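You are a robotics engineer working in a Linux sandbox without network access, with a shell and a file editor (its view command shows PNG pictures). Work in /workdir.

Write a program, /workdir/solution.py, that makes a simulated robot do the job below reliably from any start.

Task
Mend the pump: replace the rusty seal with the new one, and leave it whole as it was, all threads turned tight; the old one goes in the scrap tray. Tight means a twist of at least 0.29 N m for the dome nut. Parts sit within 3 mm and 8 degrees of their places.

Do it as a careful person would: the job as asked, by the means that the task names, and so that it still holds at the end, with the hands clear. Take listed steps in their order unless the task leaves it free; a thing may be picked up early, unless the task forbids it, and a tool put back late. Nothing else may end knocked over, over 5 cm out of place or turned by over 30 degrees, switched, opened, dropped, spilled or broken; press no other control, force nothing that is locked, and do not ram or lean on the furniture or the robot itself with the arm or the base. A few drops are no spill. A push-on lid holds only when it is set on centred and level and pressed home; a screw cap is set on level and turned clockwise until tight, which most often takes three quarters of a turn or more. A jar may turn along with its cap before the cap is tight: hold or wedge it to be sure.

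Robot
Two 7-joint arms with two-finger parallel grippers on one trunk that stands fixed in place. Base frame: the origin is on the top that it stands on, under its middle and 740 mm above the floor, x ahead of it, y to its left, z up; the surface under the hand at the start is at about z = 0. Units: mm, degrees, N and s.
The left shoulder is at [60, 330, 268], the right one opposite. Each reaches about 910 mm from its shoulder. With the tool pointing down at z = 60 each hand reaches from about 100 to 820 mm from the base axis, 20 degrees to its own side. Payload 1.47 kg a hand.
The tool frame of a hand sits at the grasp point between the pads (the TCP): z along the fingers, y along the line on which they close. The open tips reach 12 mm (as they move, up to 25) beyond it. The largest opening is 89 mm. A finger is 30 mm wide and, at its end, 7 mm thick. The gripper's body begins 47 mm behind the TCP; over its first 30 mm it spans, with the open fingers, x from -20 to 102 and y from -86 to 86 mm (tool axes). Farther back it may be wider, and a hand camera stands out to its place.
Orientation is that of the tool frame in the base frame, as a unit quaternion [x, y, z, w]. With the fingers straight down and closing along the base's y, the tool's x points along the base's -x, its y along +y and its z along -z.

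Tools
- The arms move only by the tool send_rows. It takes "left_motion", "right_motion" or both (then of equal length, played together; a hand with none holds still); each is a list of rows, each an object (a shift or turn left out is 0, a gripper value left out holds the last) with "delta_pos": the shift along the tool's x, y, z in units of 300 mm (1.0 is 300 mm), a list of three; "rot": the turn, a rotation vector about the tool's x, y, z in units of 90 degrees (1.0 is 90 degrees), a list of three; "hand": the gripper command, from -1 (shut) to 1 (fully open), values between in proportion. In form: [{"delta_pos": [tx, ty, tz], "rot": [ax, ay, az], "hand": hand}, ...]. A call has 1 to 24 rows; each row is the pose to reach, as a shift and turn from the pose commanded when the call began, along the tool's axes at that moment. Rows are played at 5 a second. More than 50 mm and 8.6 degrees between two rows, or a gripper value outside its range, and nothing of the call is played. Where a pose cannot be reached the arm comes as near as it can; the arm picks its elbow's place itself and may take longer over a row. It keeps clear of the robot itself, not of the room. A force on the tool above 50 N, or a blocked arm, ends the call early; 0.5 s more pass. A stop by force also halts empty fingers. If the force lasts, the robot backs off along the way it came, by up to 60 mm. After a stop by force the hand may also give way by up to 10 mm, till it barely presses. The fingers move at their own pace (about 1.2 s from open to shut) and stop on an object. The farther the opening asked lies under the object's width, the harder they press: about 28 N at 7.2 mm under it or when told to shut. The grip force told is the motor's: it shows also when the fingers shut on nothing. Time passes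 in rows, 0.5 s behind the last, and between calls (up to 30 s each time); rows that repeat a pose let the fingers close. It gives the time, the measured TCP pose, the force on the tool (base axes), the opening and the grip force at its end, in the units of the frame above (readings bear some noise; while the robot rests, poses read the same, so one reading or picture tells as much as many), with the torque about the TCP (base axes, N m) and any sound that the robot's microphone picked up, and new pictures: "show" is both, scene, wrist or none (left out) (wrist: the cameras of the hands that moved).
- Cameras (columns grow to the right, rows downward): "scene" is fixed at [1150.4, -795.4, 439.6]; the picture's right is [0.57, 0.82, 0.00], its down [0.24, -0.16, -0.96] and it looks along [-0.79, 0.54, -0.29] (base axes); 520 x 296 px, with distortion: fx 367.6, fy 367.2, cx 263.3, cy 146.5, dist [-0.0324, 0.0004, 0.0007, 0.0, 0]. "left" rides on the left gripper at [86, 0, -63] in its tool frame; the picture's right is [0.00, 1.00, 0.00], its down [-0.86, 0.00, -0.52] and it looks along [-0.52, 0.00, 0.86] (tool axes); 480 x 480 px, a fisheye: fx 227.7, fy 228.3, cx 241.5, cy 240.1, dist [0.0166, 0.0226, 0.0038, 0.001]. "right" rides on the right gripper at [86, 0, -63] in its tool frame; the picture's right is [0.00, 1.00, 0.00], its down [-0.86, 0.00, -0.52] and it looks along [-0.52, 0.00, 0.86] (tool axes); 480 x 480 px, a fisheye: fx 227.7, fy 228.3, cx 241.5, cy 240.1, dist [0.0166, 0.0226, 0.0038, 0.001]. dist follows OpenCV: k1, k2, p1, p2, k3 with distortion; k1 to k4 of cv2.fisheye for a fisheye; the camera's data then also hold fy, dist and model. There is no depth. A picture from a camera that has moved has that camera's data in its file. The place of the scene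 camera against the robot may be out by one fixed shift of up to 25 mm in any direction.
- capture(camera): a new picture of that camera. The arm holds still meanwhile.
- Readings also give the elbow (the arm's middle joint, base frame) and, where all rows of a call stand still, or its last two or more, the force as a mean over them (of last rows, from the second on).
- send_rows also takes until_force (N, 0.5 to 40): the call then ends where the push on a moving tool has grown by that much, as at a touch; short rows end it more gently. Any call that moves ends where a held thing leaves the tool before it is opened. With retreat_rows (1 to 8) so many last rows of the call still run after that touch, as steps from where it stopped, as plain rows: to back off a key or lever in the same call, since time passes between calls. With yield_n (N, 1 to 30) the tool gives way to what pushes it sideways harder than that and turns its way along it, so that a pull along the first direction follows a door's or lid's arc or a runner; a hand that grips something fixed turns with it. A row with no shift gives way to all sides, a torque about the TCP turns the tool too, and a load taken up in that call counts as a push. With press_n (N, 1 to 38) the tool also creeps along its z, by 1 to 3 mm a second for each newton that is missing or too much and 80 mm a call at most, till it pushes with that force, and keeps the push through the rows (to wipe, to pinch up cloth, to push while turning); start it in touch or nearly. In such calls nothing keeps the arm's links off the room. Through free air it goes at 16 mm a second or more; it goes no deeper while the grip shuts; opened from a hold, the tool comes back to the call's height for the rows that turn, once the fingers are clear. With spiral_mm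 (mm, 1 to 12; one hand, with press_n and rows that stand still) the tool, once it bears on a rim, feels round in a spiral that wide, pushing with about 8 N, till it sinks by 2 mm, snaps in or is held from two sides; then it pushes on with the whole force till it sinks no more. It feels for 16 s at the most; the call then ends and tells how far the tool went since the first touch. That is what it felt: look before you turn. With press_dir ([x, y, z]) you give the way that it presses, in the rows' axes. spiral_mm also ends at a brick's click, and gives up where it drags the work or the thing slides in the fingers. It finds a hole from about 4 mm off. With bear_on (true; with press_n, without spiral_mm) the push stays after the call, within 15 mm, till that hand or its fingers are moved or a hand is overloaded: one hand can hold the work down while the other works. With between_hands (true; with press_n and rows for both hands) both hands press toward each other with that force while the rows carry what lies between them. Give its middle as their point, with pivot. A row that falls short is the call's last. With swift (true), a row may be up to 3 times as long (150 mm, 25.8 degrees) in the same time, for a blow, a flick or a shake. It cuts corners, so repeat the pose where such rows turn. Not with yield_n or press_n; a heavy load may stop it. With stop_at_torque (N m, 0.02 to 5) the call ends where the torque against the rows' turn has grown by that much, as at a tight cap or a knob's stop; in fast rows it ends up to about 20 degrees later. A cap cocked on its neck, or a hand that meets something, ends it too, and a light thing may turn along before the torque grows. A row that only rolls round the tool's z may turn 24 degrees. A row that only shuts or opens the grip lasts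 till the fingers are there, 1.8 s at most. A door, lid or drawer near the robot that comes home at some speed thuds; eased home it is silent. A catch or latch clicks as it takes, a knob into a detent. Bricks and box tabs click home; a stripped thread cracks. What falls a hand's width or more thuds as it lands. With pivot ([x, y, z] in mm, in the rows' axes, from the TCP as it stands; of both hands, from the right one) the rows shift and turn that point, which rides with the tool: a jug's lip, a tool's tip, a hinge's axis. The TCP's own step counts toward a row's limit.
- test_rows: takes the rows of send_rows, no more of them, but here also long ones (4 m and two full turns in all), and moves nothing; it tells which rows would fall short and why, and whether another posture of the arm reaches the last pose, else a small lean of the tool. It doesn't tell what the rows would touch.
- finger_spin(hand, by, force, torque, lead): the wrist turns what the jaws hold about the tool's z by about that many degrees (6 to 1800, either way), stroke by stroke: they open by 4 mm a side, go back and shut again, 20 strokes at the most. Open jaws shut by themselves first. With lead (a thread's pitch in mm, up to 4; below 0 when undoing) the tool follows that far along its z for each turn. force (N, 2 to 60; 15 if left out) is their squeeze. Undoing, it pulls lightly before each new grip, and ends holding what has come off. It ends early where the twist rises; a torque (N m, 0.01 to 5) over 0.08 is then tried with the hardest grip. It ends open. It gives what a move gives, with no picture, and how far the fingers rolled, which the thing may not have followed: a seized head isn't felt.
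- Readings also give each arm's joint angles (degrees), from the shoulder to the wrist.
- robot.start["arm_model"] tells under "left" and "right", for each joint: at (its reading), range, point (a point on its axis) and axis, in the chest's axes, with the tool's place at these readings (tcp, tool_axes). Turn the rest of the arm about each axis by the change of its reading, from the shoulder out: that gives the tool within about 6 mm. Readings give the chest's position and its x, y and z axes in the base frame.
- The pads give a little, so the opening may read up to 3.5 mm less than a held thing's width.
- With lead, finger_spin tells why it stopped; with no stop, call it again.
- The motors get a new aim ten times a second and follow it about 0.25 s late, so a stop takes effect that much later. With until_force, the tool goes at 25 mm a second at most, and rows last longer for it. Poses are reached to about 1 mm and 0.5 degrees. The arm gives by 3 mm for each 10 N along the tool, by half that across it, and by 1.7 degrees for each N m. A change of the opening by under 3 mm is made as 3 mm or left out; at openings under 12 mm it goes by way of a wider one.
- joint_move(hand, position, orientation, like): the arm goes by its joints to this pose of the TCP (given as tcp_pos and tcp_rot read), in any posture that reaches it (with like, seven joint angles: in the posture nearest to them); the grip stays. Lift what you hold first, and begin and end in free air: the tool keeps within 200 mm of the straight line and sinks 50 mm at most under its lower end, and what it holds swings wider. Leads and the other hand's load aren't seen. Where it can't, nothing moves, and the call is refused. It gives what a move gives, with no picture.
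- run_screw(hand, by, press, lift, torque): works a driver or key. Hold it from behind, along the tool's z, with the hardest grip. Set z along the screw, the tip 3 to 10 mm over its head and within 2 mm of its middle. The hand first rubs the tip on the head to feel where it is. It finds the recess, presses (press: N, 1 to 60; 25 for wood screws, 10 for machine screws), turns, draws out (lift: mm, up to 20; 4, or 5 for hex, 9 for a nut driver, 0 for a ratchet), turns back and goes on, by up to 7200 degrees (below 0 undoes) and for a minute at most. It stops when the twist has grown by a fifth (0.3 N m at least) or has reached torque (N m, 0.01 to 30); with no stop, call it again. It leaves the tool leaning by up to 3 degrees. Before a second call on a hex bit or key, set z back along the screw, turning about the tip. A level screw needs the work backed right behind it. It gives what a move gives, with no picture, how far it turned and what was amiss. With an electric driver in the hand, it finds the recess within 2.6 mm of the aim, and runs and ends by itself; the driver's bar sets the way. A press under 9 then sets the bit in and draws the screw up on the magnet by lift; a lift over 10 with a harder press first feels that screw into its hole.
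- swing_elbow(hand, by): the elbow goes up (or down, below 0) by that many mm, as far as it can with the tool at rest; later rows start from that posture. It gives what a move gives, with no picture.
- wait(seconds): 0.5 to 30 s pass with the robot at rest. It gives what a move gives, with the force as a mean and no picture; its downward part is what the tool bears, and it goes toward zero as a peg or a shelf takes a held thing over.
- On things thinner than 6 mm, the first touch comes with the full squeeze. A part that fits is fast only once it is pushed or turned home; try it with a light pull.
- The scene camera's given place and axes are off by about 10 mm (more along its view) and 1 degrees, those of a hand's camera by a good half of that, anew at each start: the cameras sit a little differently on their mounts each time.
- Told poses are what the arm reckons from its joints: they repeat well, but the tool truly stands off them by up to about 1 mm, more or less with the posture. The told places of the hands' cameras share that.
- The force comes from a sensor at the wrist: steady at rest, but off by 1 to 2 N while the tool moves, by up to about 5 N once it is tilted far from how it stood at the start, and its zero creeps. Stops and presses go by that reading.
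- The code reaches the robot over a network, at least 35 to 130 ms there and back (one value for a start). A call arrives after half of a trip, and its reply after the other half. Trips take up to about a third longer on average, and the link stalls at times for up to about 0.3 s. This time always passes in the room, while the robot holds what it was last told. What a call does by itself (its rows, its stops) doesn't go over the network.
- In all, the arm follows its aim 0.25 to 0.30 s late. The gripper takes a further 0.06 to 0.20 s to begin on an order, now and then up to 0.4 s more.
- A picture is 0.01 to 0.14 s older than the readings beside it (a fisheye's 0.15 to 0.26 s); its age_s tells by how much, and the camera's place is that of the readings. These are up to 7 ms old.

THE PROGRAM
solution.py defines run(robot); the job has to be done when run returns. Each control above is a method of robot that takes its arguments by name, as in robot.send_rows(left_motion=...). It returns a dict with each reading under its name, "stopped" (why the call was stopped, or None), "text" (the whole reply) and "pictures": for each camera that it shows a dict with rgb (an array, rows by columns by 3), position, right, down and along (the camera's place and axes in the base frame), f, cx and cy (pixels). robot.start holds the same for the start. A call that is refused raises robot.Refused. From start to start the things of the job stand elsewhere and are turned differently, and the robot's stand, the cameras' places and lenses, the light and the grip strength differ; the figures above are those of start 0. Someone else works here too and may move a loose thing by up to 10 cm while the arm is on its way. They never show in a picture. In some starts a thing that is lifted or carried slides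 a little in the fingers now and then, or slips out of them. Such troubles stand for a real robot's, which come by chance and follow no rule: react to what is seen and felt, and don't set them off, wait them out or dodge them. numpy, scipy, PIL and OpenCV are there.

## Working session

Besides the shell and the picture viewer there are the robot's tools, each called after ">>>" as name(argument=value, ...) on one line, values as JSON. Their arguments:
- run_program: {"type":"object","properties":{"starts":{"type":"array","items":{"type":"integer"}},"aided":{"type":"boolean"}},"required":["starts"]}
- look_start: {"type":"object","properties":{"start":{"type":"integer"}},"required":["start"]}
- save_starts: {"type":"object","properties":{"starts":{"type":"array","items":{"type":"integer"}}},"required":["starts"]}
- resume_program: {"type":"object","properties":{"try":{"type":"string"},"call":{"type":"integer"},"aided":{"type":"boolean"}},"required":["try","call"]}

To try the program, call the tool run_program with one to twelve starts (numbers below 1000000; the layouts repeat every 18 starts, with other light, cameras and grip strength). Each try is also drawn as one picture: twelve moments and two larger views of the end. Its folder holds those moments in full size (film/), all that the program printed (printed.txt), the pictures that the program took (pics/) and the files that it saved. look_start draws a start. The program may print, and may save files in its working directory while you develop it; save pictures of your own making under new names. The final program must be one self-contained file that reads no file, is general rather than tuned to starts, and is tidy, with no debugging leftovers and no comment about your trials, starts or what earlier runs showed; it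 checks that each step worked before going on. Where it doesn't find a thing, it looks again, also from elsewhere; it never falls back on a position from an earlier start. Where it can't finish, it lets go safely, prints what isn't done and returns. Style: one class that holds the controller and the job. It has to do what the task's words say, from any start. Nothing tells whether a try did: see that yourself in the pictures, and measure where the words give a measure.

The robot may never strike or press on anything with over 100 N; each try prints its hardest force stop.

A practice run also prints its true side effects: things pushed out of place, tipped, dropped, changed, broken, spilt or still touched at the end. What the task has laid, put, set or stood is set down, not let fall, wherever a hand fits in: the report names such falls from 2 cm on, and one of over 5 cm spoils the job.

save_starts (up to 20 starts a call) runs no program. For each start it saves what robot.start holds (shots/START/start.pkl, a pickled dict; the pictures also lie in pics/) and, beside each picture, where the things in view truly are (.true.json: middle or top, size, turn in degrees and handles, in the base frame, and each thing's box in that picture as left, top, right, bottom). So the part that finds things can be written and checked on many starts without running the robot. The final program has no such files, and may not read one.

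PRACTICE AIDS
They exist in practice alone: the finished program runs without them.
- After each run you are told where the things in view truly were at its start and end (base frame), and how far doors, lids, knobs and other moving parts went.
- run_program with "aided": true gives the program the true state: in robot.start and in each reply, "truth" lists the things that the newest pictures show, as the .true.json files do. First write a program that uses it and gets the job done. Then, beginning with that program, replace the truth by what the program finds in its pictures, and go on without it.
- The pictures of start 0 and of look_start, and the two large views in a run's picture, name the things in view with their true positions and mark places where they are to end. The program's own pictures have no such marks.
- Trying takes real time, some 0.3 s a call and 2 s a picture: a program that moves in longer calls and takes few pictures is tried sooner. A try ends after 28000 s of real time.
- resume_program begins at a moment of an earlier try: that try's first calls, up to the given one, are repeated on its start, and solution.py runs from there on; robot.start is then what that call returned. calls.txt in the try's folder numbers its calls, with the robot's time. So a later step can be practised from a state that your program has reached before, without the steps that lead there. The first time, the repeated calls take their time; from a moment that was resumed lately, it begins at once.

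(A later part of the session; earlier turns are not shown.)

View /workdir/runs/025_start7/film.png

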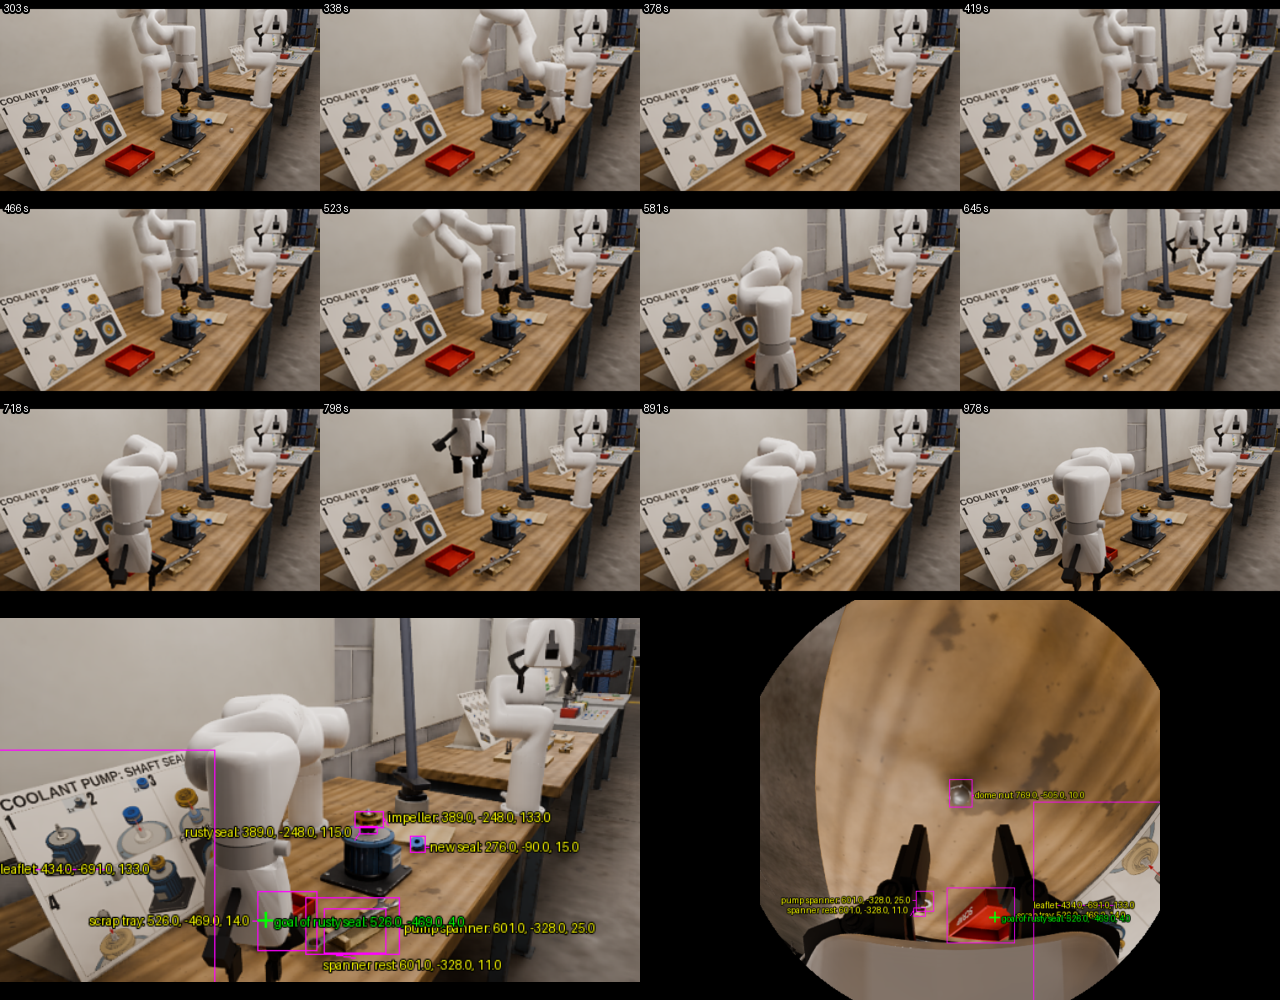

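```bash
cd /workdir && cat build.sh && wc -l src/*.py && cat src/a_head.py src/b_vision.py
```

```text
#!/bin/bash
# build.sh [dev files...]
cd /workdir; cat src/a_head.py src/b_vision.py src/c_motion.py src/d_eyes.py src/e_job.py > core.py; cat core.py "$@" > solution.py; python3 -m py_compile solution.py
  112 src/a_head.py
  164 src/b_vision.py
  211 src/c_motion.py
  308 src/d_eyes.py
  377 src/e_job.py
 1172 total
"""Replaces the shaft seal of a coolant pump.

The dome nut and the impeller come off and are parked on the bench, the rusty
seal goes into the scrap tray, and the new seal, the impeller and the nut go on.
Things are found with the hand cameras, which are first calibrated on the pump;
whatever fits closely is done by feel. Units: mm, degrees, N and N m.
"""
from collections import namedtuple

import cv2
import numpy as np
from scipy.optimize import least_squares
from scipy.spatial.transform import Rotation

# width: across its flats; facet: angle from flat to flat; seat: height of its underside on
# the pump; bite: height of the fingertips over its underside as they draw it off;
# opening: of the jaws on the way to it; tilts: the ways it can lie;
# outline: (radius, height) from the bore in its underside round to its top
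Part = namedtuple("Part", "name width height facet seat bite opening tilts outline")
NUT = Part("dome nut", 17.0, 20.0, 60.0, 142.0, 1.5, 42.0, (0, 90, 110, 180),
           ((0, 0), (5.5, 0), (8.5, 0), (8.5, 11), (8, 11), (7.8, 14), (6, 17.6), (3.2, 19.5), (0, 20)))
IMPELLER = Part("impeller", 56.0, 18.0, 30.0, 124.0, -2.5, 80.0, (0,),
                ((0, 0), (4.5, 0), (28, 0), (28, 11), (17, 18), (4.5, 18), (0, 18)))
OLD_SEAL = Part("rusty seal", 33.0, 18.0, 22.5, 106.0, 0.7, 56.0, (0, 30, 90),
                ((0, 0), (6.5, 0), (16.5, 0), (16.5, 18), (6.5, 18), (0, 18)))
NEW_SEAL = OLD_SEAL._replace(name="new seal")

PLATE_TOP, BOLT_TOP, FLANGE_TOP, KEY_TOP, STUD_TOP = 10.0, 14.0, 97.4, 141.0, 152.0
BOLT_RADIUS, HOLE_RADIUS = 87.9, 50.7
BOARD_TOP, TRAY_FLOOR, TRAY_RIM, CLUTTER_TOP = 12.0, 4.0, 28.0, 32.0
PITCH = 1.5
TIGHT = 0.29
ATTEMPTS = 8

WIDE_OPEN = 89.0
FINGER_HALF = 15.0
RIGHTING_LEAN = 64.0
SHOULDER = {"left": np.array([60.0, 330.0]), "right": np.array([60.0, -330.0])}
REST = {"left": np.array([280.0, 200.0, 380.0]), "right": np.array([480.0, -440.0, 380.0])}
LOOKOUTS = np.array([[400.0, -80.0], [580.0, -420.0]])
WORKSPACE = np.array([420.0, -230.0, 0.0])
CELL, FINE = 2.0, 0.5
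WOOD_HUE = 0.54
UP = np.array([0.0, 0.0, 1.0])

# colour: logarithm of the white-balanced picture, NaN where it shows the hand itself
View = namedtuple("View", "picture origin axes colour")
Box = namedtuple("Box", "middle size yaw")


class Setback(Exception):
    """A step did not work out; it may be tried again."""


# -------------------------------------------------------------------- geometry

def at(xy, z):
    return np.array([xy[0], xy[1], z], float)


def heading(vector):
    return np.degrees(np.arctan2(vector[1], vector[0]))


def direction(angle):
    return np.stack([np.cos(np.radians(angle)), np.sin(np.radians(angle))], -1)


def distance(points, xy):
    return np.linalg.norm(points[..., :2] - xy[:2], axis=-1)


def wrap(angle, period=360.0):
    return (angle + period / 2) % period - period / 2


def grid(centre, half, step):
    """A level square of points around centre."""
    span = np.arange(-half, half + step / 2, step)
    return centre + np.stack(np.broadcast_arrays(span[:, None], span[None, :], 0.0), -1)


def toward(origin, points, z):
    """Where the lines from origin through the points cross the height z."""
    return origin + (points - origin) * (z - origin[2]) / (points[..., 2:] - origin[2])


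def tool_axes(yaw, lean=0.0):
    """Fingers down, closing along the base's y turned by yaw; lean lifts the camera's side."""
    return Rotation.from_euler("ZY", [yaw, 180.0 + lean], degrees=True).as_matrix()


def tip_reach(opening):
    """How far the fingertips stand beyond the TCP."""
    return np.sqrt(55.0 ** 2 - (opening / 2 - 9.0) ** 2) - 30.0


def tips_at(xy, floor, lean):
    """The point between the fingertips when their lower corners are on the floor."""
    return at(xy, floor + FINGER_HALF * abs(np.sin(np.radians(lean))))


def hand_shape(part):
    """Points on the hand, open for this part, in the tool's axes from between the fingertips."""
    fingers = [(x, side * y, -back) for back in (0, 20, 40) for x in (-FINGER_HALF, 0, FINGER_HALF)
               for side in (-1, 1) for y in (part.width / 2 + 4, part.opening / 2 + 8 + 0.4 * back)]
    body = [(x, y, -47 - tip_reach(part.opening))
            for x in np.linspace(-20, 102, 6) for y in np.linspace(-86, 86, 7)]
    wrist = [(*48 * direction(angle), -back) for back in (100, 140, 180, 220) for angle in range(0, 360, 45)]
    return np.array(fingers + body + wrist)


# -------------------------------------------------------------------- pictures

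def make_view(picture, mount=np.zeros(6), white=np.zeros(3)):
    """Mount corrects the camera's pose: a shift and a turn in its own axes."""
    rows, columns = np.indices(picture["rgb"].shape[:2])
    right, down = (columns - picture["cx"]) / picture["f"], (rows - picture["cy"]) / picture["fy"]
    angle = np.hypot(right, down)
    right, down, along = right * np.sinc(angle / np.pi), down * np.sinc(angle / np.pi), np.cos(angle)
    to_tips = 75 / np.maximum(0.86 * along - 0.52 * down, 1e-3)
    x, y = 86 - to_tips * (0.86 * down + 0.52 * along), to_tips * right
    colour = (np.log(picture["rgb"] + 3.0) - white).astype(np.float32)
    colour[(angle > 1.15) | (x < -50) | ((x < 30) & (abs(y) > 32))] = np.nan
    return remount(View(picture, None, None, colour), mount)


def remount(view, mount):
    axes = np.array([view.picture[name] for name in ("right", "down", "along")], float)
    return view._replace(origin=view.picture["position"] + mount[:3] @ axes,
                         axes=Rotation.from_rotvec(mount[3:], degrees=True).as_matrix() @ axes)


def project(view, points):
    lens = view.picture
    x, y, z = np.moveaxis((points - view.origin) @ view.axes.T, -1, 0)
    off = np.maximum(np.hypot(x, y), 1e-6)
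    angle = np.arctan2(off, z)
    scale = angle * np.polyval([*lens["dist"][::-1], 1.0], angle ** 2) / off
    return np.stack([lens["f"] * x * scale + lens["cx"], lens["fy"] * y * scale + lens["cy"]], -1)


def sample(view, points):
    """The colours at a grid of points."""
    pixels = project(view, points).astype(np.float32)
    return cv2.remap(view.colour, pixels[..., 0], pixels[..., 1], cv2.INTER_LINEAR, borderValue=(np.nan,) * 3)


def warmth(colour):
    return colour[..., 0] - colour[..., 2]


def hue(colour):
    """Of a warm colour: 0 is red, 1 is yellow."""
    red, green, blue = np.moveaxis(np.exp(colour), -1, 0)
    return (green - blue) / np.maximum(red - blue, 1.0)


def ramp(value, nought, one):
    return np.clip((value - nought) / (one - nought), 0, 1)


def blur(layer, sigma):
    return cv2.GaussianBlur(np.float32(layer), (0, 0), sigma)


def ring(inner, outer, step=CELL):
    radius = distance(grid(np.zeros(3), step * np.ceil(outer / step), step), np.zeros(2))
    return np.uint8((radius >= inner) & (radius <= outer))


def mean_over(layer, kernel):
    return cv2.filter2D(np.float32(layer), -1, np.float32(kernel / kernel.sum()))


def depth_inside(mask):
    return CELL * cv2.distanceTransform(np.uint8(mask), cv2.DIST_L2, 5)


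def without_slivers(mask, radius):
    return cv2.morphologyEx(np.uint8(mask), cv2.MORPH_OPEN, ring(0, radius)) > 0


def closed(mask, radius):
    return cv2.morphologyEx(np.uint8(mask), cv2.MORPH_CLOSE, ring(0, radius)) > 0


def mean_seen(layers):
    return np.ma.filled(np.ma.masked_invalid(layers).mean(0), np.nan)


def median_seen(layers):
    return np.ma.filled(np.ma.median(np.ma.masked_invalid(layers), axis=0), np.nan)


def peak(score):
    return np.unravel_index(np.argmax(score), score.shape)


def likeness(part, colour):
    """From 0 to 1, how well the colours go with the part: steel, brass, rust or blue."""
    warm = warmth(colour)
    if part is NUT:
        return ramp(abs(warm), 0.27, 0.13)
    if part is IMPELLER:
        return ramp((hue(colour) - WOOD_HUE) * np.maximum(1 - np.exp(-warm), 0), 0.025, 0.055)
    if part is OLD_SEAL:
        return ramp(warm, 0.5, 0.7) * ramp(abs(hue(colour) - 0.34), 0.14, 0.08)
    return ramp(warm, -0.15, -0.45)


def changed(colour, before):
    """From 0 to 1, how far the colours lie outside what was near there before."""
    step = np.nan_to_num(colour - before)
    exposure = np.median(step[step != 0]) if step.any() else 0.0
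    before = np.nan_to_num(before, nan=0.0) + np.float32(exposure)
    near = ring(0, CELL)
    excess = np.maximum(colour - cv2.dilate(before, near), cv2.erode(before, near) - colour)
    return ramp(excess.max(-1), 0.04, 0.14)


def flange_score(view, points, step):
    """High where the points lie on the middle of the pump's blue flange."""
    blue = np.clip(np.nan_to_num(-warmth(sample(view, points)), nan=-1.0), -0.1, 0.5)
    inside, band, outside = (mean_over(blue, ring(*radii, step)) for radii in ((36, 44), (46.5, 55), (57, 65)))
    return band - (inside + outside) / 2


def find_mark(view, point, size, window):
    """The pixel and the contrast of a light round mark near point (a dark one: size below 0)."""
    points = grid(point, window + 10, 0.25)
    grey = np.nan_to_num(sample(view, points).mean(-1))
    score = np.sign(size) * (blur(grey, 2.4 * abs(size)) - blur(grey, 4.8 * abs(size)))
    best = peak(np.where(distance(points, point) < window, score, -np.inf))
    return project(view, points[best]), score[best]


def edges(layers):
    return blur(layers, 1) - blur(layers, 4)


def appearance(part, colour):
    """Two layers in which a part stands out: how well the colour goes with it, and the light."""
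    if part is NUT:
        layers = np.dstack([-abs(warmth(colour)), colour.min(-1) / 2])
    else:
        layers = np.dstack([likeness(part, colour), colour[..., 2 if part is NEW_SEAL else 1] / 2])
    seen = np.isfinite(layers)
    filled = blur(np.nan_to_num(layers), 8) / np.maximum(blur(seen, 8), 1e-6)
    return edges(np.where(seen, layers, filled)) * seen


def render(part, centre, axes, origin):
    """The same two layers as they should be, on a fine level grid through the part's middle."""
    angles = np.arange(0, 361, 15)
    flats = direction(angles) / np.cos(np.radians(wrap(angles, part.facet)))[:, None]
    rings = np.array([np.c_[radius * (flats if 2 * radius == part.width else direction(angles)),
                            np.full(len(angles), z - part.height / 2)] for radius, z in part.outline])
    quads = np.stack([rings[:-1, :-1], rings[:-1, 1:], rings[1:, 1:], rings[1:, :-1]], 2).reshape(-1, 4, 3)
    bore = (np.ptp(quads[..., 2], axis=1) == 0) & (distance(quads, np.zeros(2)).min(1) == 0)
    quads = centre + quads @ axes.T
    normals = np.cross(quads[:, 2] - quads[:, 0], quads[:, 3] - quads[:, 1])
    facing_up = (normals[:, 2] / np.linalg.norm(normals, axis=1)).clip(0)
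    # bright steel mirrors the bench wherever it does not face up
    tint = np.where(bore | (part is not NUT), 1.0, 0.35 + 0.65 * facing_up)
    light = np.where(bore, -0.8, facing_up ** 2 - 0.1)
    half = int((part.width / 2 + 16) / FINE)
    corners = np.int32(16 * (half + (toward(origin, quads, centre[2]) - centre)[..., 1::-1] / FINE))
    layers = np.zeros((2 * half + 1, 2 * half + 1, 2), np.float32)
    sight = origin - quads.mean(1)
    for k in np.argsort(-np.linalg.norm(sight, axis=1)):
        if normals[k] @ sight[k] > 0:
            cv2.fillConvexPoly(layers, corners[k], (tint[k], light[k]), shift=4)
    return edges(layers)
```

```bash
cd /workdir && cat src/c_motion.py src/d_eyes.py
```

```text
class PumpRepair:
    def __init__(self, robot):
        self.robot = robot
        self.now = robot.start
        self.hand = "left"
        self.aim = {}               # for each hand: commanded position, axes, yaw and lean
        self.lean = 0.0
        self.holding = None
        self.upright_lean = 0.0     # the lean at which what is held stands upright
        self.camera = {}            # for each hand: mount and white point
        self.axis = None
        self.pump_yaw = None        # heading of the terminal box
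        self.first_survey = None
        self.bench = grid(WORKSPACE, 480, CELL)
        self.relief = None          # heights of what stands on the bench
        self.tray = None
        self.lies_at = {}
        self.as_found = {}          # for each seat: how proud its part stood before it was touched
        self.misses = []            # places and yaws of grasps that failed
        for hand in SHOULDER:
            self.resync(hand)

    # ---------------------------------------------------------------- moving

    def reading(self, name):
        return np.array(self.now[f"{self.hand}_{name}"], float)

    @property
    def pos(self):
        return self.reading("tcp_pos")

    @property
    def width(self):
        return float(self.reading("gripper_width"))

    @property
    def twist(self):
        return float(self.reading("ft_torque")[2])

    @property
    def yaw(self):
        return self.aim[self.hand][2]

    def resync(self, hand=None):
        """Takes the measured pose for the commanded one."""
        hand = hand or self.hand
        pos = np.array(self.now[f"{hand}_tcp_pos"], float)
        axes = Rotation.from_quat(self.now[f"{hand}_tcp_rot"]).as_matrix()
        roll = self.now[f"{hand}_joint angles"][6] * (1 if hand == "right" else -1)
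        near = heading(pos[:2] - SHOULDER[hand]) + 180 - roll
        yaw = near + wrap(heading(axes[:, 1]) - 90 - near)
        lean = np.degrees(np.arcsin(np.clip(axes[2, 0], -1, 1)))
        self.aim[hand] = (pos, axes, yaw, lean)

    def row(self, pos, yaw, lean, opening=None):
        origin, frame = self.aim[self.hand][:2]
        row = {"delta_pos": (frame.T @ (pos - origin) / 300).tolist(),
               "rot": (Rotation.from_matrix(frame.T @ tool_axes(yaw, lean)).as_rotvec(degrees=True) / 90).tolist()}
        if opening is not None:
            row["hand"] = float(np.clip(2 * opening / WIDE_OPEN - 1, -1, 1))
        return row

    def reachable(self, pos, yaw, lean):
        """Whether the arm can come down to this pose from above."""
        start, above = self.aim[self.hand][0], pos + 80 * UP
        path = [((start + above) / 2, (self.yaw + yaw) / 2, 0), (above, yaw, 0), (above, yaw, lean), (pos, yaw, lean)]
        verdict = self.robot.test_rows(**{f"{self.hand}_motion": [self.row(*pose) for pose in path]})
        return "would fall short" not in verdict["text"]

    def play(self, path, opening=None, **guard):
        """Takes the hand through (position, yaw, lean) rows; True if a guard stopped it."""
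        while path:
            rows = []
            while path and len(rows) < 24 and (not rows or abs(path[0][1] - self.yaw) < 165):
                pos, yaw, lean = path.pop(0)
                rows.append(self.row(pos, yaw, lean, opening))
            self.now = self.robot.send_rows(**{f"{self.hand}_motion": rows}, **guard)
            self.aim[self.hand] = (pos, tool_axes(yaw, lean), yaw, lean)
            stopped = self.now["stopped"]
            if not stopped:
                continue
            self.resync()
            if "left the tool" in stopped and not self.holding:
                # empty fingers that spring apart under a push read like a lost grip
                return True
            if "left the tool" in stopped:
                self.lies_at[self.holding], self.holding = self.pos[:2], None
            if "asked" not in stopped:
                raise Setback(stopped)
            return True
        return False

    def move(self, pos=None, yaw=None, lean=None, speed=120.0, turn=7.5, settle=0, opening=None, **guard):
        """A straight move; above creeping speed it starts and ends softly."""
        pos0, _, yaw0, lean0 = self.aim[self.hand]
        pos = pos0 if pos is None else np.asarray(pos, float)
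        yaw = yaw0 if yaw is None else yaw
        lean = self.lean = self.lean if lean is None else lean
        length = np.linalg.norm(pos - pos0)
        soft = speed > 25 and length > 10
        count = max(length / (speed / 5), np.hypot(yaw - yaw0, lean - lean0) / turn)
        count = max(np.ceil(count * (np.pi / 2 if soft else 1)), 1)
        share = np.arange(1, count + 1) / count
        if soft:
            share = (1 - np.cos(np.pi * share)) / 2
        path = [(pos0 + s * (pos - pos0), yaw0 + s * (yaw - yaw0), lean0 + s * (lean - lean0)) for s in share]
        return self.play(path + path[-1:] * settle, opening, **guard)

    def shift(self, step, **options):
        return self.move(self.aim[self.hand][0] + step, **options)

    def home_in(self, pos):
        """Brings the hand, in free air, as close to a position as the arm allows."""
        for _ in range(4):
            self.move(pos, speed=50, settle=1)
            miss = pos - self.pos
            if np.hypot(*miss[:2]) < 0.4 and abs(miss[2]) < 0.7:
                return
            self.resync()
        if np.linalg.norm(miss) > 4:
            raise Setback("the arm fell short")

    def safe_height(self, points):
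        """The TCP height at which the hand and its load pass over everything but the leaflet."""
        if self.axis is None:
            return 330.0
        return np.interp(distance(points, self.axis), [90, 140, 200, 240], [200, 150, 125, 80])

    def travel(self, xy, yaw=None, z=0.0, opening=None):
        """Rises, crosses the bench as low as is safe, and ends above xy; False if it falls short."""
        speed = 110.0 if self.holding else 220.0
        self.resync()
        if self.lean:
            away = -tool_axes(self.yaw, self.lean)[:, 2] if self.lean < 0 else UP
            self.shift(70 * away, speed=speed / 2)
        start = at(self.pos, max(self.pos[2], self.safe_height(self.pos)))
        if self.lean or start[2] > self.pos[2] + 3:
            self.move(start, lean=0.0, speed=speed / 2)
        goal = at(xy, max(z, self.safe_height(xy)))
        yaw0, yaw = self.yaw, self.yaw if yaw is None else yaw
        line = start + np.linspace(0, 1, 200)[:, None] * (goal - start)
        line[:, 2] = np.maximum(line[:, 2], self.safe_height(line))
        arc = np.r_[0, np.cumsum(np.linalg.norm(np.diff(line, axis=0), axis=1) + 1e-6)]
        count = np.ceil(np.pi / 2 * max(arc[-1] / (speed / 5), abs(yaw - yaw0) / 7.5, 0.5))
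        share = (1 - np.cos(np.pi * np.arange(1, count + 1) / count)) / 2
        self.play([(np.array([np.interp(s * arc[-1], arc, line[:, k]) for k in range(3)]),
                    yaw0 + s * (yaw - yaw0), 0.0) for s in share], opening)
        return np.linalg.norm(self.pos - goal) < 8 and abs(wrap(self.measured_yaw() - yaw)) < 5

    def measured_yaw(self):
        return heading(Rotation.from_quat(self.reading("tcp_rot")).as_matrix()[:, 1]) - 90

    def rest(self):
        place = REST[self.hand]
        self.travel(place[:2], self.easy_yaw(place[:2]), place[2])

    def use(self, hand):
        """Hands the work to this arm; the other one moves out of its way."""
        if hand != self.hand:
            self.rest()
            self.hand = hand

    def middle_yaw(self, xy):
        """The yaw at which the wrist is in the middle of its range."""
        return heading(xy[:2] - SHOULDER[self.hand]) + 180.0

    def easy_yaw(self, xy, like=None, period=180.0):
        """A yaw that suits the wrist and keeps the elbow off the wall; with like, one of that kind."""
        best = self.middle_yaw(xy) - (50.0 if self.hand == "right" else 0.0)
        return best if like is None else best + wrap(like - best, period)

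    def jaws(self, opening):
        """Moves the fingers and returns the opening that they come to."""
        self.holding = None
        self.shift(0.0, opening=opening, settle=1)
        for _ in range(3):
            if abs(self.width - opening) < 2 or (opening == 0 and self.reading("gripper_force") > 15):
                break
            self.shift(0.0, settle=2)
        return self.width

    def touch(self, lowest, force=4.0):
        """Lowers the hand till it meets something, twice over; False if it gets down to lowest."""
        xy, last = self.aim[self.hand][0][:2], np.inf
        while self.move(at(xy, lowest), speed=10 if last < np.inf else 20, until_force=force):
            if last - self.pos[2] < 0.6:
                return True
            last = self.pos[2]
        return False

    def give(self, rise=0.0, yaw=None):
        """One small step in contact, giving way to what pushes the hand sideways."""
        self.shift(at(0.12 * self.reading("force"), rise), yaw=yaw, speed=25, settle=1)
        return self.reading("force")

    def relax(self):
        """Takes all strain off a hand that holds or touches something fixed."""
        for _ in range(10):
            force = self.reading("force")
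            if np.linalg.norm(force) < 2.2 and abs(self.twist) < 0.12:
                return
            self.give(np.clip(0.3 * force[2], -6, 6), self.yaw + np.clip(1.5 * self.twist, -2, 2))

    def push(self, force, lowest=0.0):
        """Presses down in small steps till this force moves the hand no further."""
        for _ in range(50):
            before, felt = self.pos[2], self.reading("force")[2]
            felt = self.give(-np.clip(0.4 * (force + 1.0 - felt), 0.0, 2.0))[2]
            if self.pos[2] < lowest or (felt > force and before - self.pos[2] < 0.15):
                return

    # ---------------------------------------------------------------- looking

    def look_from(self, xy, yaw, z=0.0):
        self.travel(xy, yaw, z, opening=None if self.holding else WIDE_OPEN)
        self.shift(0.0, settle=1)
        picture = self.robot.capture(camera=self.hand)["pictures"][self.hand]
        return make_view(picture, *self.camera.get(self.hand, ()))

    def look_round_pump(self):
        middle = self.middle_yaw(self.axis)
        return [self.look_from(self.axis, middle + turn, z)
                for turn, z in ((135, 230), (45, 280), (-45, 230), (-135, 280))]

    def look_over_bench(self):
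        return [self.look_from(xy, self.easy_yaw(xy), 330) for xy in LOOKOUTS]

    def find_pump(self, views):
        """Roughly where the pump's axis is, or None."""
        points = self.bench + FLANGE_TOP * UP
        scores = [cv2.dilate(flange_score(view, points, CELL), ring(0, 12)) for view in views]
        score = blur(np.sort(scores, axis=0)[-2], 3)
        return points[peak(score)][:2] if score.max() > 0.08 else None

    def pump_height(self, points, axis=None):
        """The height of the whole pump at these points."""
        offset = points[..., :2] - (self.axis if axis is None else axis)
        radius = np.linalg.norm(offset, axis=-1)
        out, side = offset @ direction(self.pump_yaw), abs(offset @ direction(self.pump_yaw + 90))
        return np.select([radius < 11, radius < 29, radius < 56, (out > 0) & (out < 70) & (side < 25),
                          np.maximum(abs(out), side) < 76], [162.0, 142.0, 101.0, 78.0, PLATE_TOP], 0.0)

    def hidden(self, view, points, axis=None):
        """Whether the pump stands between the camera and these points, which are of one height."""
        return np.any([self.pump_height(toward(view.origin, points, z), axis) > z
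                       for z in (45, 77, 100, 124, 141, 160) if z > points[..., 2].max() + 5], axis=0)

    def colours(self, view, points):
        """What the view shows of these points; NaN where they are hidden or seen too flat."""
        colour = sample(view, points)
        colour[self.hidden(view, points) | (distance(points, view.origin) > 1.7 * view.origin[2])] = np.nan
        return colour

    def calibrate(self):
        """Fits the camera's mount and the pump's pose to the flange's holes and the plate's bolts."""
        self.camera.pop(self.hand, None)
        views = self.look_round_pump()
        points = grid(at(self.axis, FLANGE_TOP), 100, 1.0)
        near = distance(points, self.axis) < 35
        middles = [points[peak(np.where(near, flange_score(view, points, 1.0), -np.inf))][:2] for view in views]
        if self.pump_yaw is None:
            self.pump_yaw = self.find_pump_yaw(views, middles)
        marks = []
        for view, middle in zip(views, middles):
            for corner in range(45, 360, 90):
                for radius, z, size, window in ((HOLE_RADIUS, FLANGE_TOP, -2.5, 4), (BOLT_RADIUS, BOLT_TOP, 5, 10)):
                    point = at(middle + radius * direction(self.pump_yaw + corner), z)
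                    pixel, contrast = find_mark(view, point, size, window)
                    if contrast > 0.08 and not self.hidden(view, point, middle):
                        marks.append((view, corner, radius, z, pixel))

        def errors(guess):
            mount, axis, yaw = guess[:6], guess[6:8], guess[8]
            pixels = [project(remount(view, mount), at(axis + radius * direction(yaw + corner), z)) - pixel
                      for view, corner, radius, z, pixel in marks]
            return np.r_[np.ravel(pixels), mount / [20, 20, 20, 2, 2, 2]]

        fit = least_squares(errors, np.r_[np.zeros(6), np.mean(middles, 0), self.pump_yaw],
                            loss="soft_l1", f_scale=0.5)
        if np.sum(np.hypot(*fit.fun[:-6].reshape(-1, 2).T) < 1.2) < 10:
            raise Setback("the pump's bolts and holes are not to be made out")
        if self.first_survey is None:
            self.axis, self.pump_yaw = fit.x[6:8], fit.x[8]
        views = [remount(view, fit.x[:6]) for view in views]
        self.camera[self.hand] = fit.x[:6], self.white_point(views)
        return [make_view(view.picture, *self.camera[self.hand]) for view in views]

    def find_pump_yaw(self, views, middles):
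        """The flange's holes lie on the plate's diagonals, the blue terminal box between two of them."""
        def around(radius, z, angles):
            return np.array([sample(view, np.c_[middle + radius * direction(angles), np.full(len(angles), z)][None])[0]
                             for view, middle in zip(views, middles)])

        grey = np.nan_to_num(around(HOLE_RADIUS, FLANGE_TOP, np.arange(-10, 370)).mean(-1))
        dips = (np.minimum(grey[:, 4:-16], grey[:, 16:-4]) - grey[:, 10:-10]).clip(0, 0.5)
        sides = np.argmax(dips.reshape(-1, 90).sum(0)) + np.arange(45, 360, 90)
        return float(sides[np.argmin(np.nan_to_num(warmth(around(63, 78, sides))).sum(0))] % 360)

    def white_point(self, views):
        """From the pump's white disc, trimmed so that the bench has its usual hue."""
        def typical(inner, outer, z):
            points = grid(at(self.axis, z), outer, CELL)
            within = ring(inner, outer) > 0
            return median_seen(np.vstack([self.colours(view, points)[within] for view in views]))

        white = typical(34, 42, 100)
        white -= white.mean()
        red, green, blue = np.exp(typical(110, 160, 0) - white)
        return white + [0, np.log(green / (blue + WOOD_HUE * (red - blue))), 0]

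    def get_bearings(self):
        """Finds the pump, calibrates the right camera on it and maps the bench."""
        self.axis = self.find_pump([make_view(self.robot.start["pictures"][hand]) for hand in SHOULDER])
        self.use("right")
        if self.axis is None or self.pump_yaw is not None:
            self.axis = self.pump_yaw = None
            self.axis = self.find_pump(self.look_over_bench() + [self.look_from(WORKSPACE[:2], self.yaw)])
        if self.axis is None:
            raise Setback("the pump is not in sight")
        views = self.calibrate() + self.look_over_bench()
        self.map_bench(views)
        seal = self.spot(NEW_SEAL, views)
        if seal is not None:
            self.lies_at[NEW_SEAL] = seal[:2]
            self.relief[(distance(self.bench, seal) < 38) & (self.relief == CLUTTER_TOP)] = 0
        self.first_survey = views

    def map_bench(self, views):
        """Sorts the bench into bare wood, the spares board, the tray, the leaflet and other clutter."""
        layers = np.array([self.colours(view, self.bench) for view in views])
        colour, warm = mean_seen(layers), np.fmax.reduce(warmth(layers))
        light = colour[..., 1] - np.median(colour[warm > 0.4][:, 1])
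        # what stands off the bench looks different from each side
        detail = [grey - blur(np.nan_to_num(grey), 5) / np.maximum(blur(np.isfinite(grey), 5), 0.01)
                  for grey in layers[..., 1]]
        raised = blur(np.nan_to_num(np.fmax.reduce(detail) - np.fmin.reduce(detail)), 2) > 0.35
        wood = (warm > 0.24) & (abs(hue(colour) - WOOD_HUE) < 0.15) & (light + warm > 0.1)
        clutter = without_slivers(~without_slivers(wood, 6) | raised, 6)
        white = closed(without_slivers((warm < 0.2) & (light > -0.3), 10), 60)
        pump = self.pump_height(self.bench)
        relief = np.maximum(CLUTTER_TOP * clutter, np.minimum(2 * depth_inside(white), 270))
        relief[depth_inside(pump == 0) < 8] = 0
        board, self.tray = self.find_board(views), self.find_tray(views)
        if board is not None:
            relief[self.beyond(board) < 0] = BOARD_TOP
        if self.tray is not None:
            relief[self.beyond(self.tray) < -14] = TRAY_FLOOR
        for post, radius in ((np.zeros(2), 50), (SHOULDER["left"], 85), (SHOULDER["right"], 85)):
            relief[distance(self.bench, post) < radius] = 300
        self.relief = np.float32(np.where(pump > 0, pump, relief))

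    def beyond(self, box):
        """How far each place on the bench lies outside a box."""
        offset = self.bench[..., :2] - box.middle
        return np.maximum(*(abs(offset @ direction(box.yaw + 90 * k)) - box.size[k] / 2 for k in (0, 1)))

    def find_box(self, mask, least, most):
        """The rectangle round the largest patch of the mask, if its area is as expected."""
        _, labels, stats, _ = cv2.connectedComponentsWithStats(np.uint8(mask))
        areas = stats[1:, cv2.CC_STAT_AREA] * CELL ** 2
        if not len(areas) or not least < areas.max() < most:
            return None
        middle, size, yaw = cv2.minAreaRect(np.float32(self.bench[labels == 1 + areas.argmax()][:, :2]))
        return Box(np.array(middle), size, yaw)

    def find_board(self, views):
        colour = mean_seen([self.colours(view, self.bench + BOARD_TOP * UP) for view in views])
        pale = (warmth(colour) > 0.15) & (warmth(colour) < 0.55) & (hue(colour) > WOOD_HUE + 0.035)
        pale &= colour[..., 1] > np.median(colour[warmth(colour) > 0.35][:, 1])
        return self.find_box(without_slivers(blur(pale, 1.5) > 0.5, 14), 12000, 36000)

    def find_tray(self, views):
        colour = median_seen([self.colours(view, self.bench + TRAY_RIM * UP) for view in views])
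        red = (warmth(colour) > 0.4) & (hue(colour) < 0.25)
        return self.find_box(closed(without_slivers(red, 4), 20), 6000, 26000)

    def spot(self, part, views, near=None, before=None):
        """The middle of the best blob of the part's colour and size, or None.

        With before, views from the same poses, only what has changed since then counts."""
        radius = part.width / 2
        area = self.bench if near is None else grid(at(near, 0), 170, CELL)
        best, found = 0.22, None
        for level in (0, PLATE_TOP, FLANGE_TOP + 3) if before else (0, PLATE_TOP):
            points = area + (level + part.height / 2) * UP
            total, count = 0.0, 0.0
            for view, earlier in zip(views, before or views):
                colour = self.colours(view, points)
                like = likeness(part, colour)
                if before:
                    like = like * changed(colour, self.colours(earlier, points))
                share = mean_over(np.isfinite(like), ring(0, 0.9 * radius))
                like = np.nan_to_num(like)
                inside = mean_over(like, ring(0, 0.9 * radius)) / np.maximum(share, 0.5)
                beside = cv2.dilate(blur(like, 2), ring(radius + 16, radius + 19))
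                total, count = total + (share > 0.5) * (inside - beside), count + (share > 0.5)
            ground = self.pump_height(points)
            possible = ground > 90 if level > 90 else (ground < 90) & (self.height_at(points) < 100)
            if part is NUT and not before:
                possible &= ground == 0
            score = blur(np.where(possible, total / (count + 0.7), 0), 1)
            if near is not None:
                score *= ramp(distance(points, near), 300, 30)
            if score.max() > best:
                best, found = score.max(), points[peak(score)]
        return found

    def fit_pose(self, part, views, rough):
        """Matches a model of the part, standing and lying; returns its middle and its own up, or None."""
        centre, poses = rough, [(yaw, tilt) for tilt in part.tilts
                                for yaw in range(0, 360 if tilt % 180 else int(part.facet), 10)]
        for reach, rises in ((22, range(-10, 16, 2)), (6, range(-5, 6))):
            points = grid(centre, part.width / 2 + reach + 30, FINE)
            places = np.array([grid(centre + rise * UP, reach, FINE) for rise in rises])
            seen = [appearance(part, self.colours(view, points)) for view in views]
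            cells = [np.rint((toward(view.origin, places, centre[2]) - points[0, 0]) / FINE)
                     .astype(int).clip(0, len(points) - 1) for view in views]
            bolts = np.min([distance(places, self.axis + BOLT_RADIUS * direction(self.pump_yaw + corner))
                            for corner in range(45, 360, 90)], axis=0) < 10
            fits = []
            for pose in poses:
                axes = Rotation.from_euler("ZY", pose, degrees=True).as_matrix()
                score = np.where(bolts, -np.inf, 0.0)
                for view, layers, cell in zip(views, seen, cells):
                    model = render(part, centre, axes, view.origin)
                    match = sum(cv2.filter2D(layers[..., k], -1, model[..., k] / np.linalg.norm(model[..., k]))
                                for k in (0, 1))
                    score += match[cell[..., 0], cell[..., 1]] / len(views)
                fits.append((score.max(), places[peak(score)], axes[:, 2]))
            score, centre, up = max(fits, key=lambda fit: fit[0])
        self.score = score
        return (centre, up) if score > 2.0 + 0.04 * part.width else None

    def close_up(self, part, xy):
        """Looks at a place from two sides, with the arm that suits it."""
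        self.use("right" if distance(xy, SHOULDER["right"]) > 315 else "left")
        if self.hand not in self.camera:
            self.calibrate()
        _, yaw, _ = self.best_grasp(part, at(xy, part.height / 2), turns=range(-100, 101, 10))
        return [self.look_from(xy, yaw + turn) for turn in (-45, 45)]

    def clues(self, part):
        """Yields places where the part seems to be, each with two close views of it."""
        xy = self.lies_at.pop(part, self.axis)
        if distance(xy, self.axis) > 100:
            views = self.close_up(part, xy)
            rough = self.spot(part, views, near=xy)
            if rough is not None:
                yield rough, views if distance(rough, xy) < 30 else self.close_up(part, rough[:2])
        self.use("right")
        survey = self.look_round_pump() + self.look_over_bench()
        for before in (self.first_survey, None):
            rough = self.spot(part, survey, before=before)
            if rough is not None:
                yield rough, self.close_up(part, rough[:2])

    def locate(self, part):
        """The part's middle and its own up."""
        for rough, views in self.clues(part):
            pose = self.fit_pose(part, views, rough)
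            if pose is not None:
                self.lies_at[part] = pose[0][:2]
                return pose
        raise Setback(f"the {part.name} is not in sight")

    # ---------------------------------------------------------------- planning

    def height_at(self, points, layer=None):
        layer = self.relief if layer is None else layer
        cells = np.clip(np.rint((points[..., :2] - self.bench[0, 0, :2]) / CELL).astype(int), 0, len(layer) - 1)
        return layer[cells[..., 0], cells[..., 1]]

    def surroundings(self, part):
        """The relief with the other loose parts on it."""
        relief = self.relief.copy()
        for other, xy in self.lies_at.items():
            if other is not part:
                relief[(distance(self.bench, xy) < other.width / 2 + 3) & (relief < CLUTTER_TOP)] = CLUTTER_TOP
        return relief

    def room(self, part):
        """For each place: how much more room there is than the hand needs to turn about the part."""
        relief = self.surroundings(part)
        level = depth_inside(relief == 0) + depth_inside(relief == BOARD_TOP)
        return np.minimum(level - part.opening / 2 - 12, depth_inside(relief < 60) - 135)

    def free_spot(self, part):
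        """A roomy place on the bare bench, near the pump and well away from the bench's edge."""
        reach = distance(self.bench, SHOULDER[self.hand])
        handy = (reach < 740) & (distance(self.bench, SHOULDER["right"]) > 330) & (self.relief == 0)
        inland = depth_inside(~without_slivers(self.relief == CLUTTER_TOP, 60))
        room = np.minimum(self.room(part), 80 if self.upright_lean > 0 else 60 - part.opening / 2)
        score = (np.minimum(5 * room - 40, 0.6 * room) + 0.3 * np.minimum(inland, 150)
                 - 0.04 * distance(self.bench, self.axis))
        return self.bench[peak(np.where(handy, score, -np.inf))][:2]

    def best_grasp(self, part, centre, up=UP, turns=range(-150, 151, 10), leans=(0.0, -8.0, -15.0, -25.0)):
        """The place, yaw and lean within the arm's reach that keep the hand clearest of its surroundings."""
        relief = blur(cv2.dilate(self.surroundings(part), ring(0, 2)), 1.5)
        shape, floor = hand_shape(part), max(centre[2] - part.height / 2, 0)

        def cost(aside, yaw, lean):
            points = tips_at(centre[:2] + aside * direction(yaw), floor + 2, lean) + shape @ tool_axes(yaw, lean).T
            overlap = np.maximum(self.height_at(points, relief) - points[:, 2], 0).sum()
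            shallow = (FINGER_HALF - aside) * abs(np.sin(np.radians(lean)))
            askew = abs(np.sin(np.radians(2 * (yaw - heading(up))))) * (abs(up[2]) < 0.5)
            tried = sum(distance(xy, centre) < 20 and abs(wrap(yaw - failed, 180)) < 25 for xy, failed in self.misses)
            return (overlap + 60 * tried + 20 * askew + 3 * shallow + 0.3 * abs(aside)
                    + 0.02 * abs(yaw - self.easy_yaw(centre)))

        grasps = sorted(min((cost(aside, yaw, lean), aside, yaw, lean) for aside in (0, -5, 5, -10, 10))
                        for yaw in self.middle_yaw(centre) + np.array(turns) for lean in leans)
        for _, aside, yaw, lean in grasps:
            if self.reachable(tips_at(centre, floor, lean) - 24 * tool_axes(yaw, lean)[:, 2], yaw, lean):
                break
        else:
            _, aside, yaw, lean = grasps[0]
        return centre + at(aside * direction(yaw), 0), yaw, lean
```

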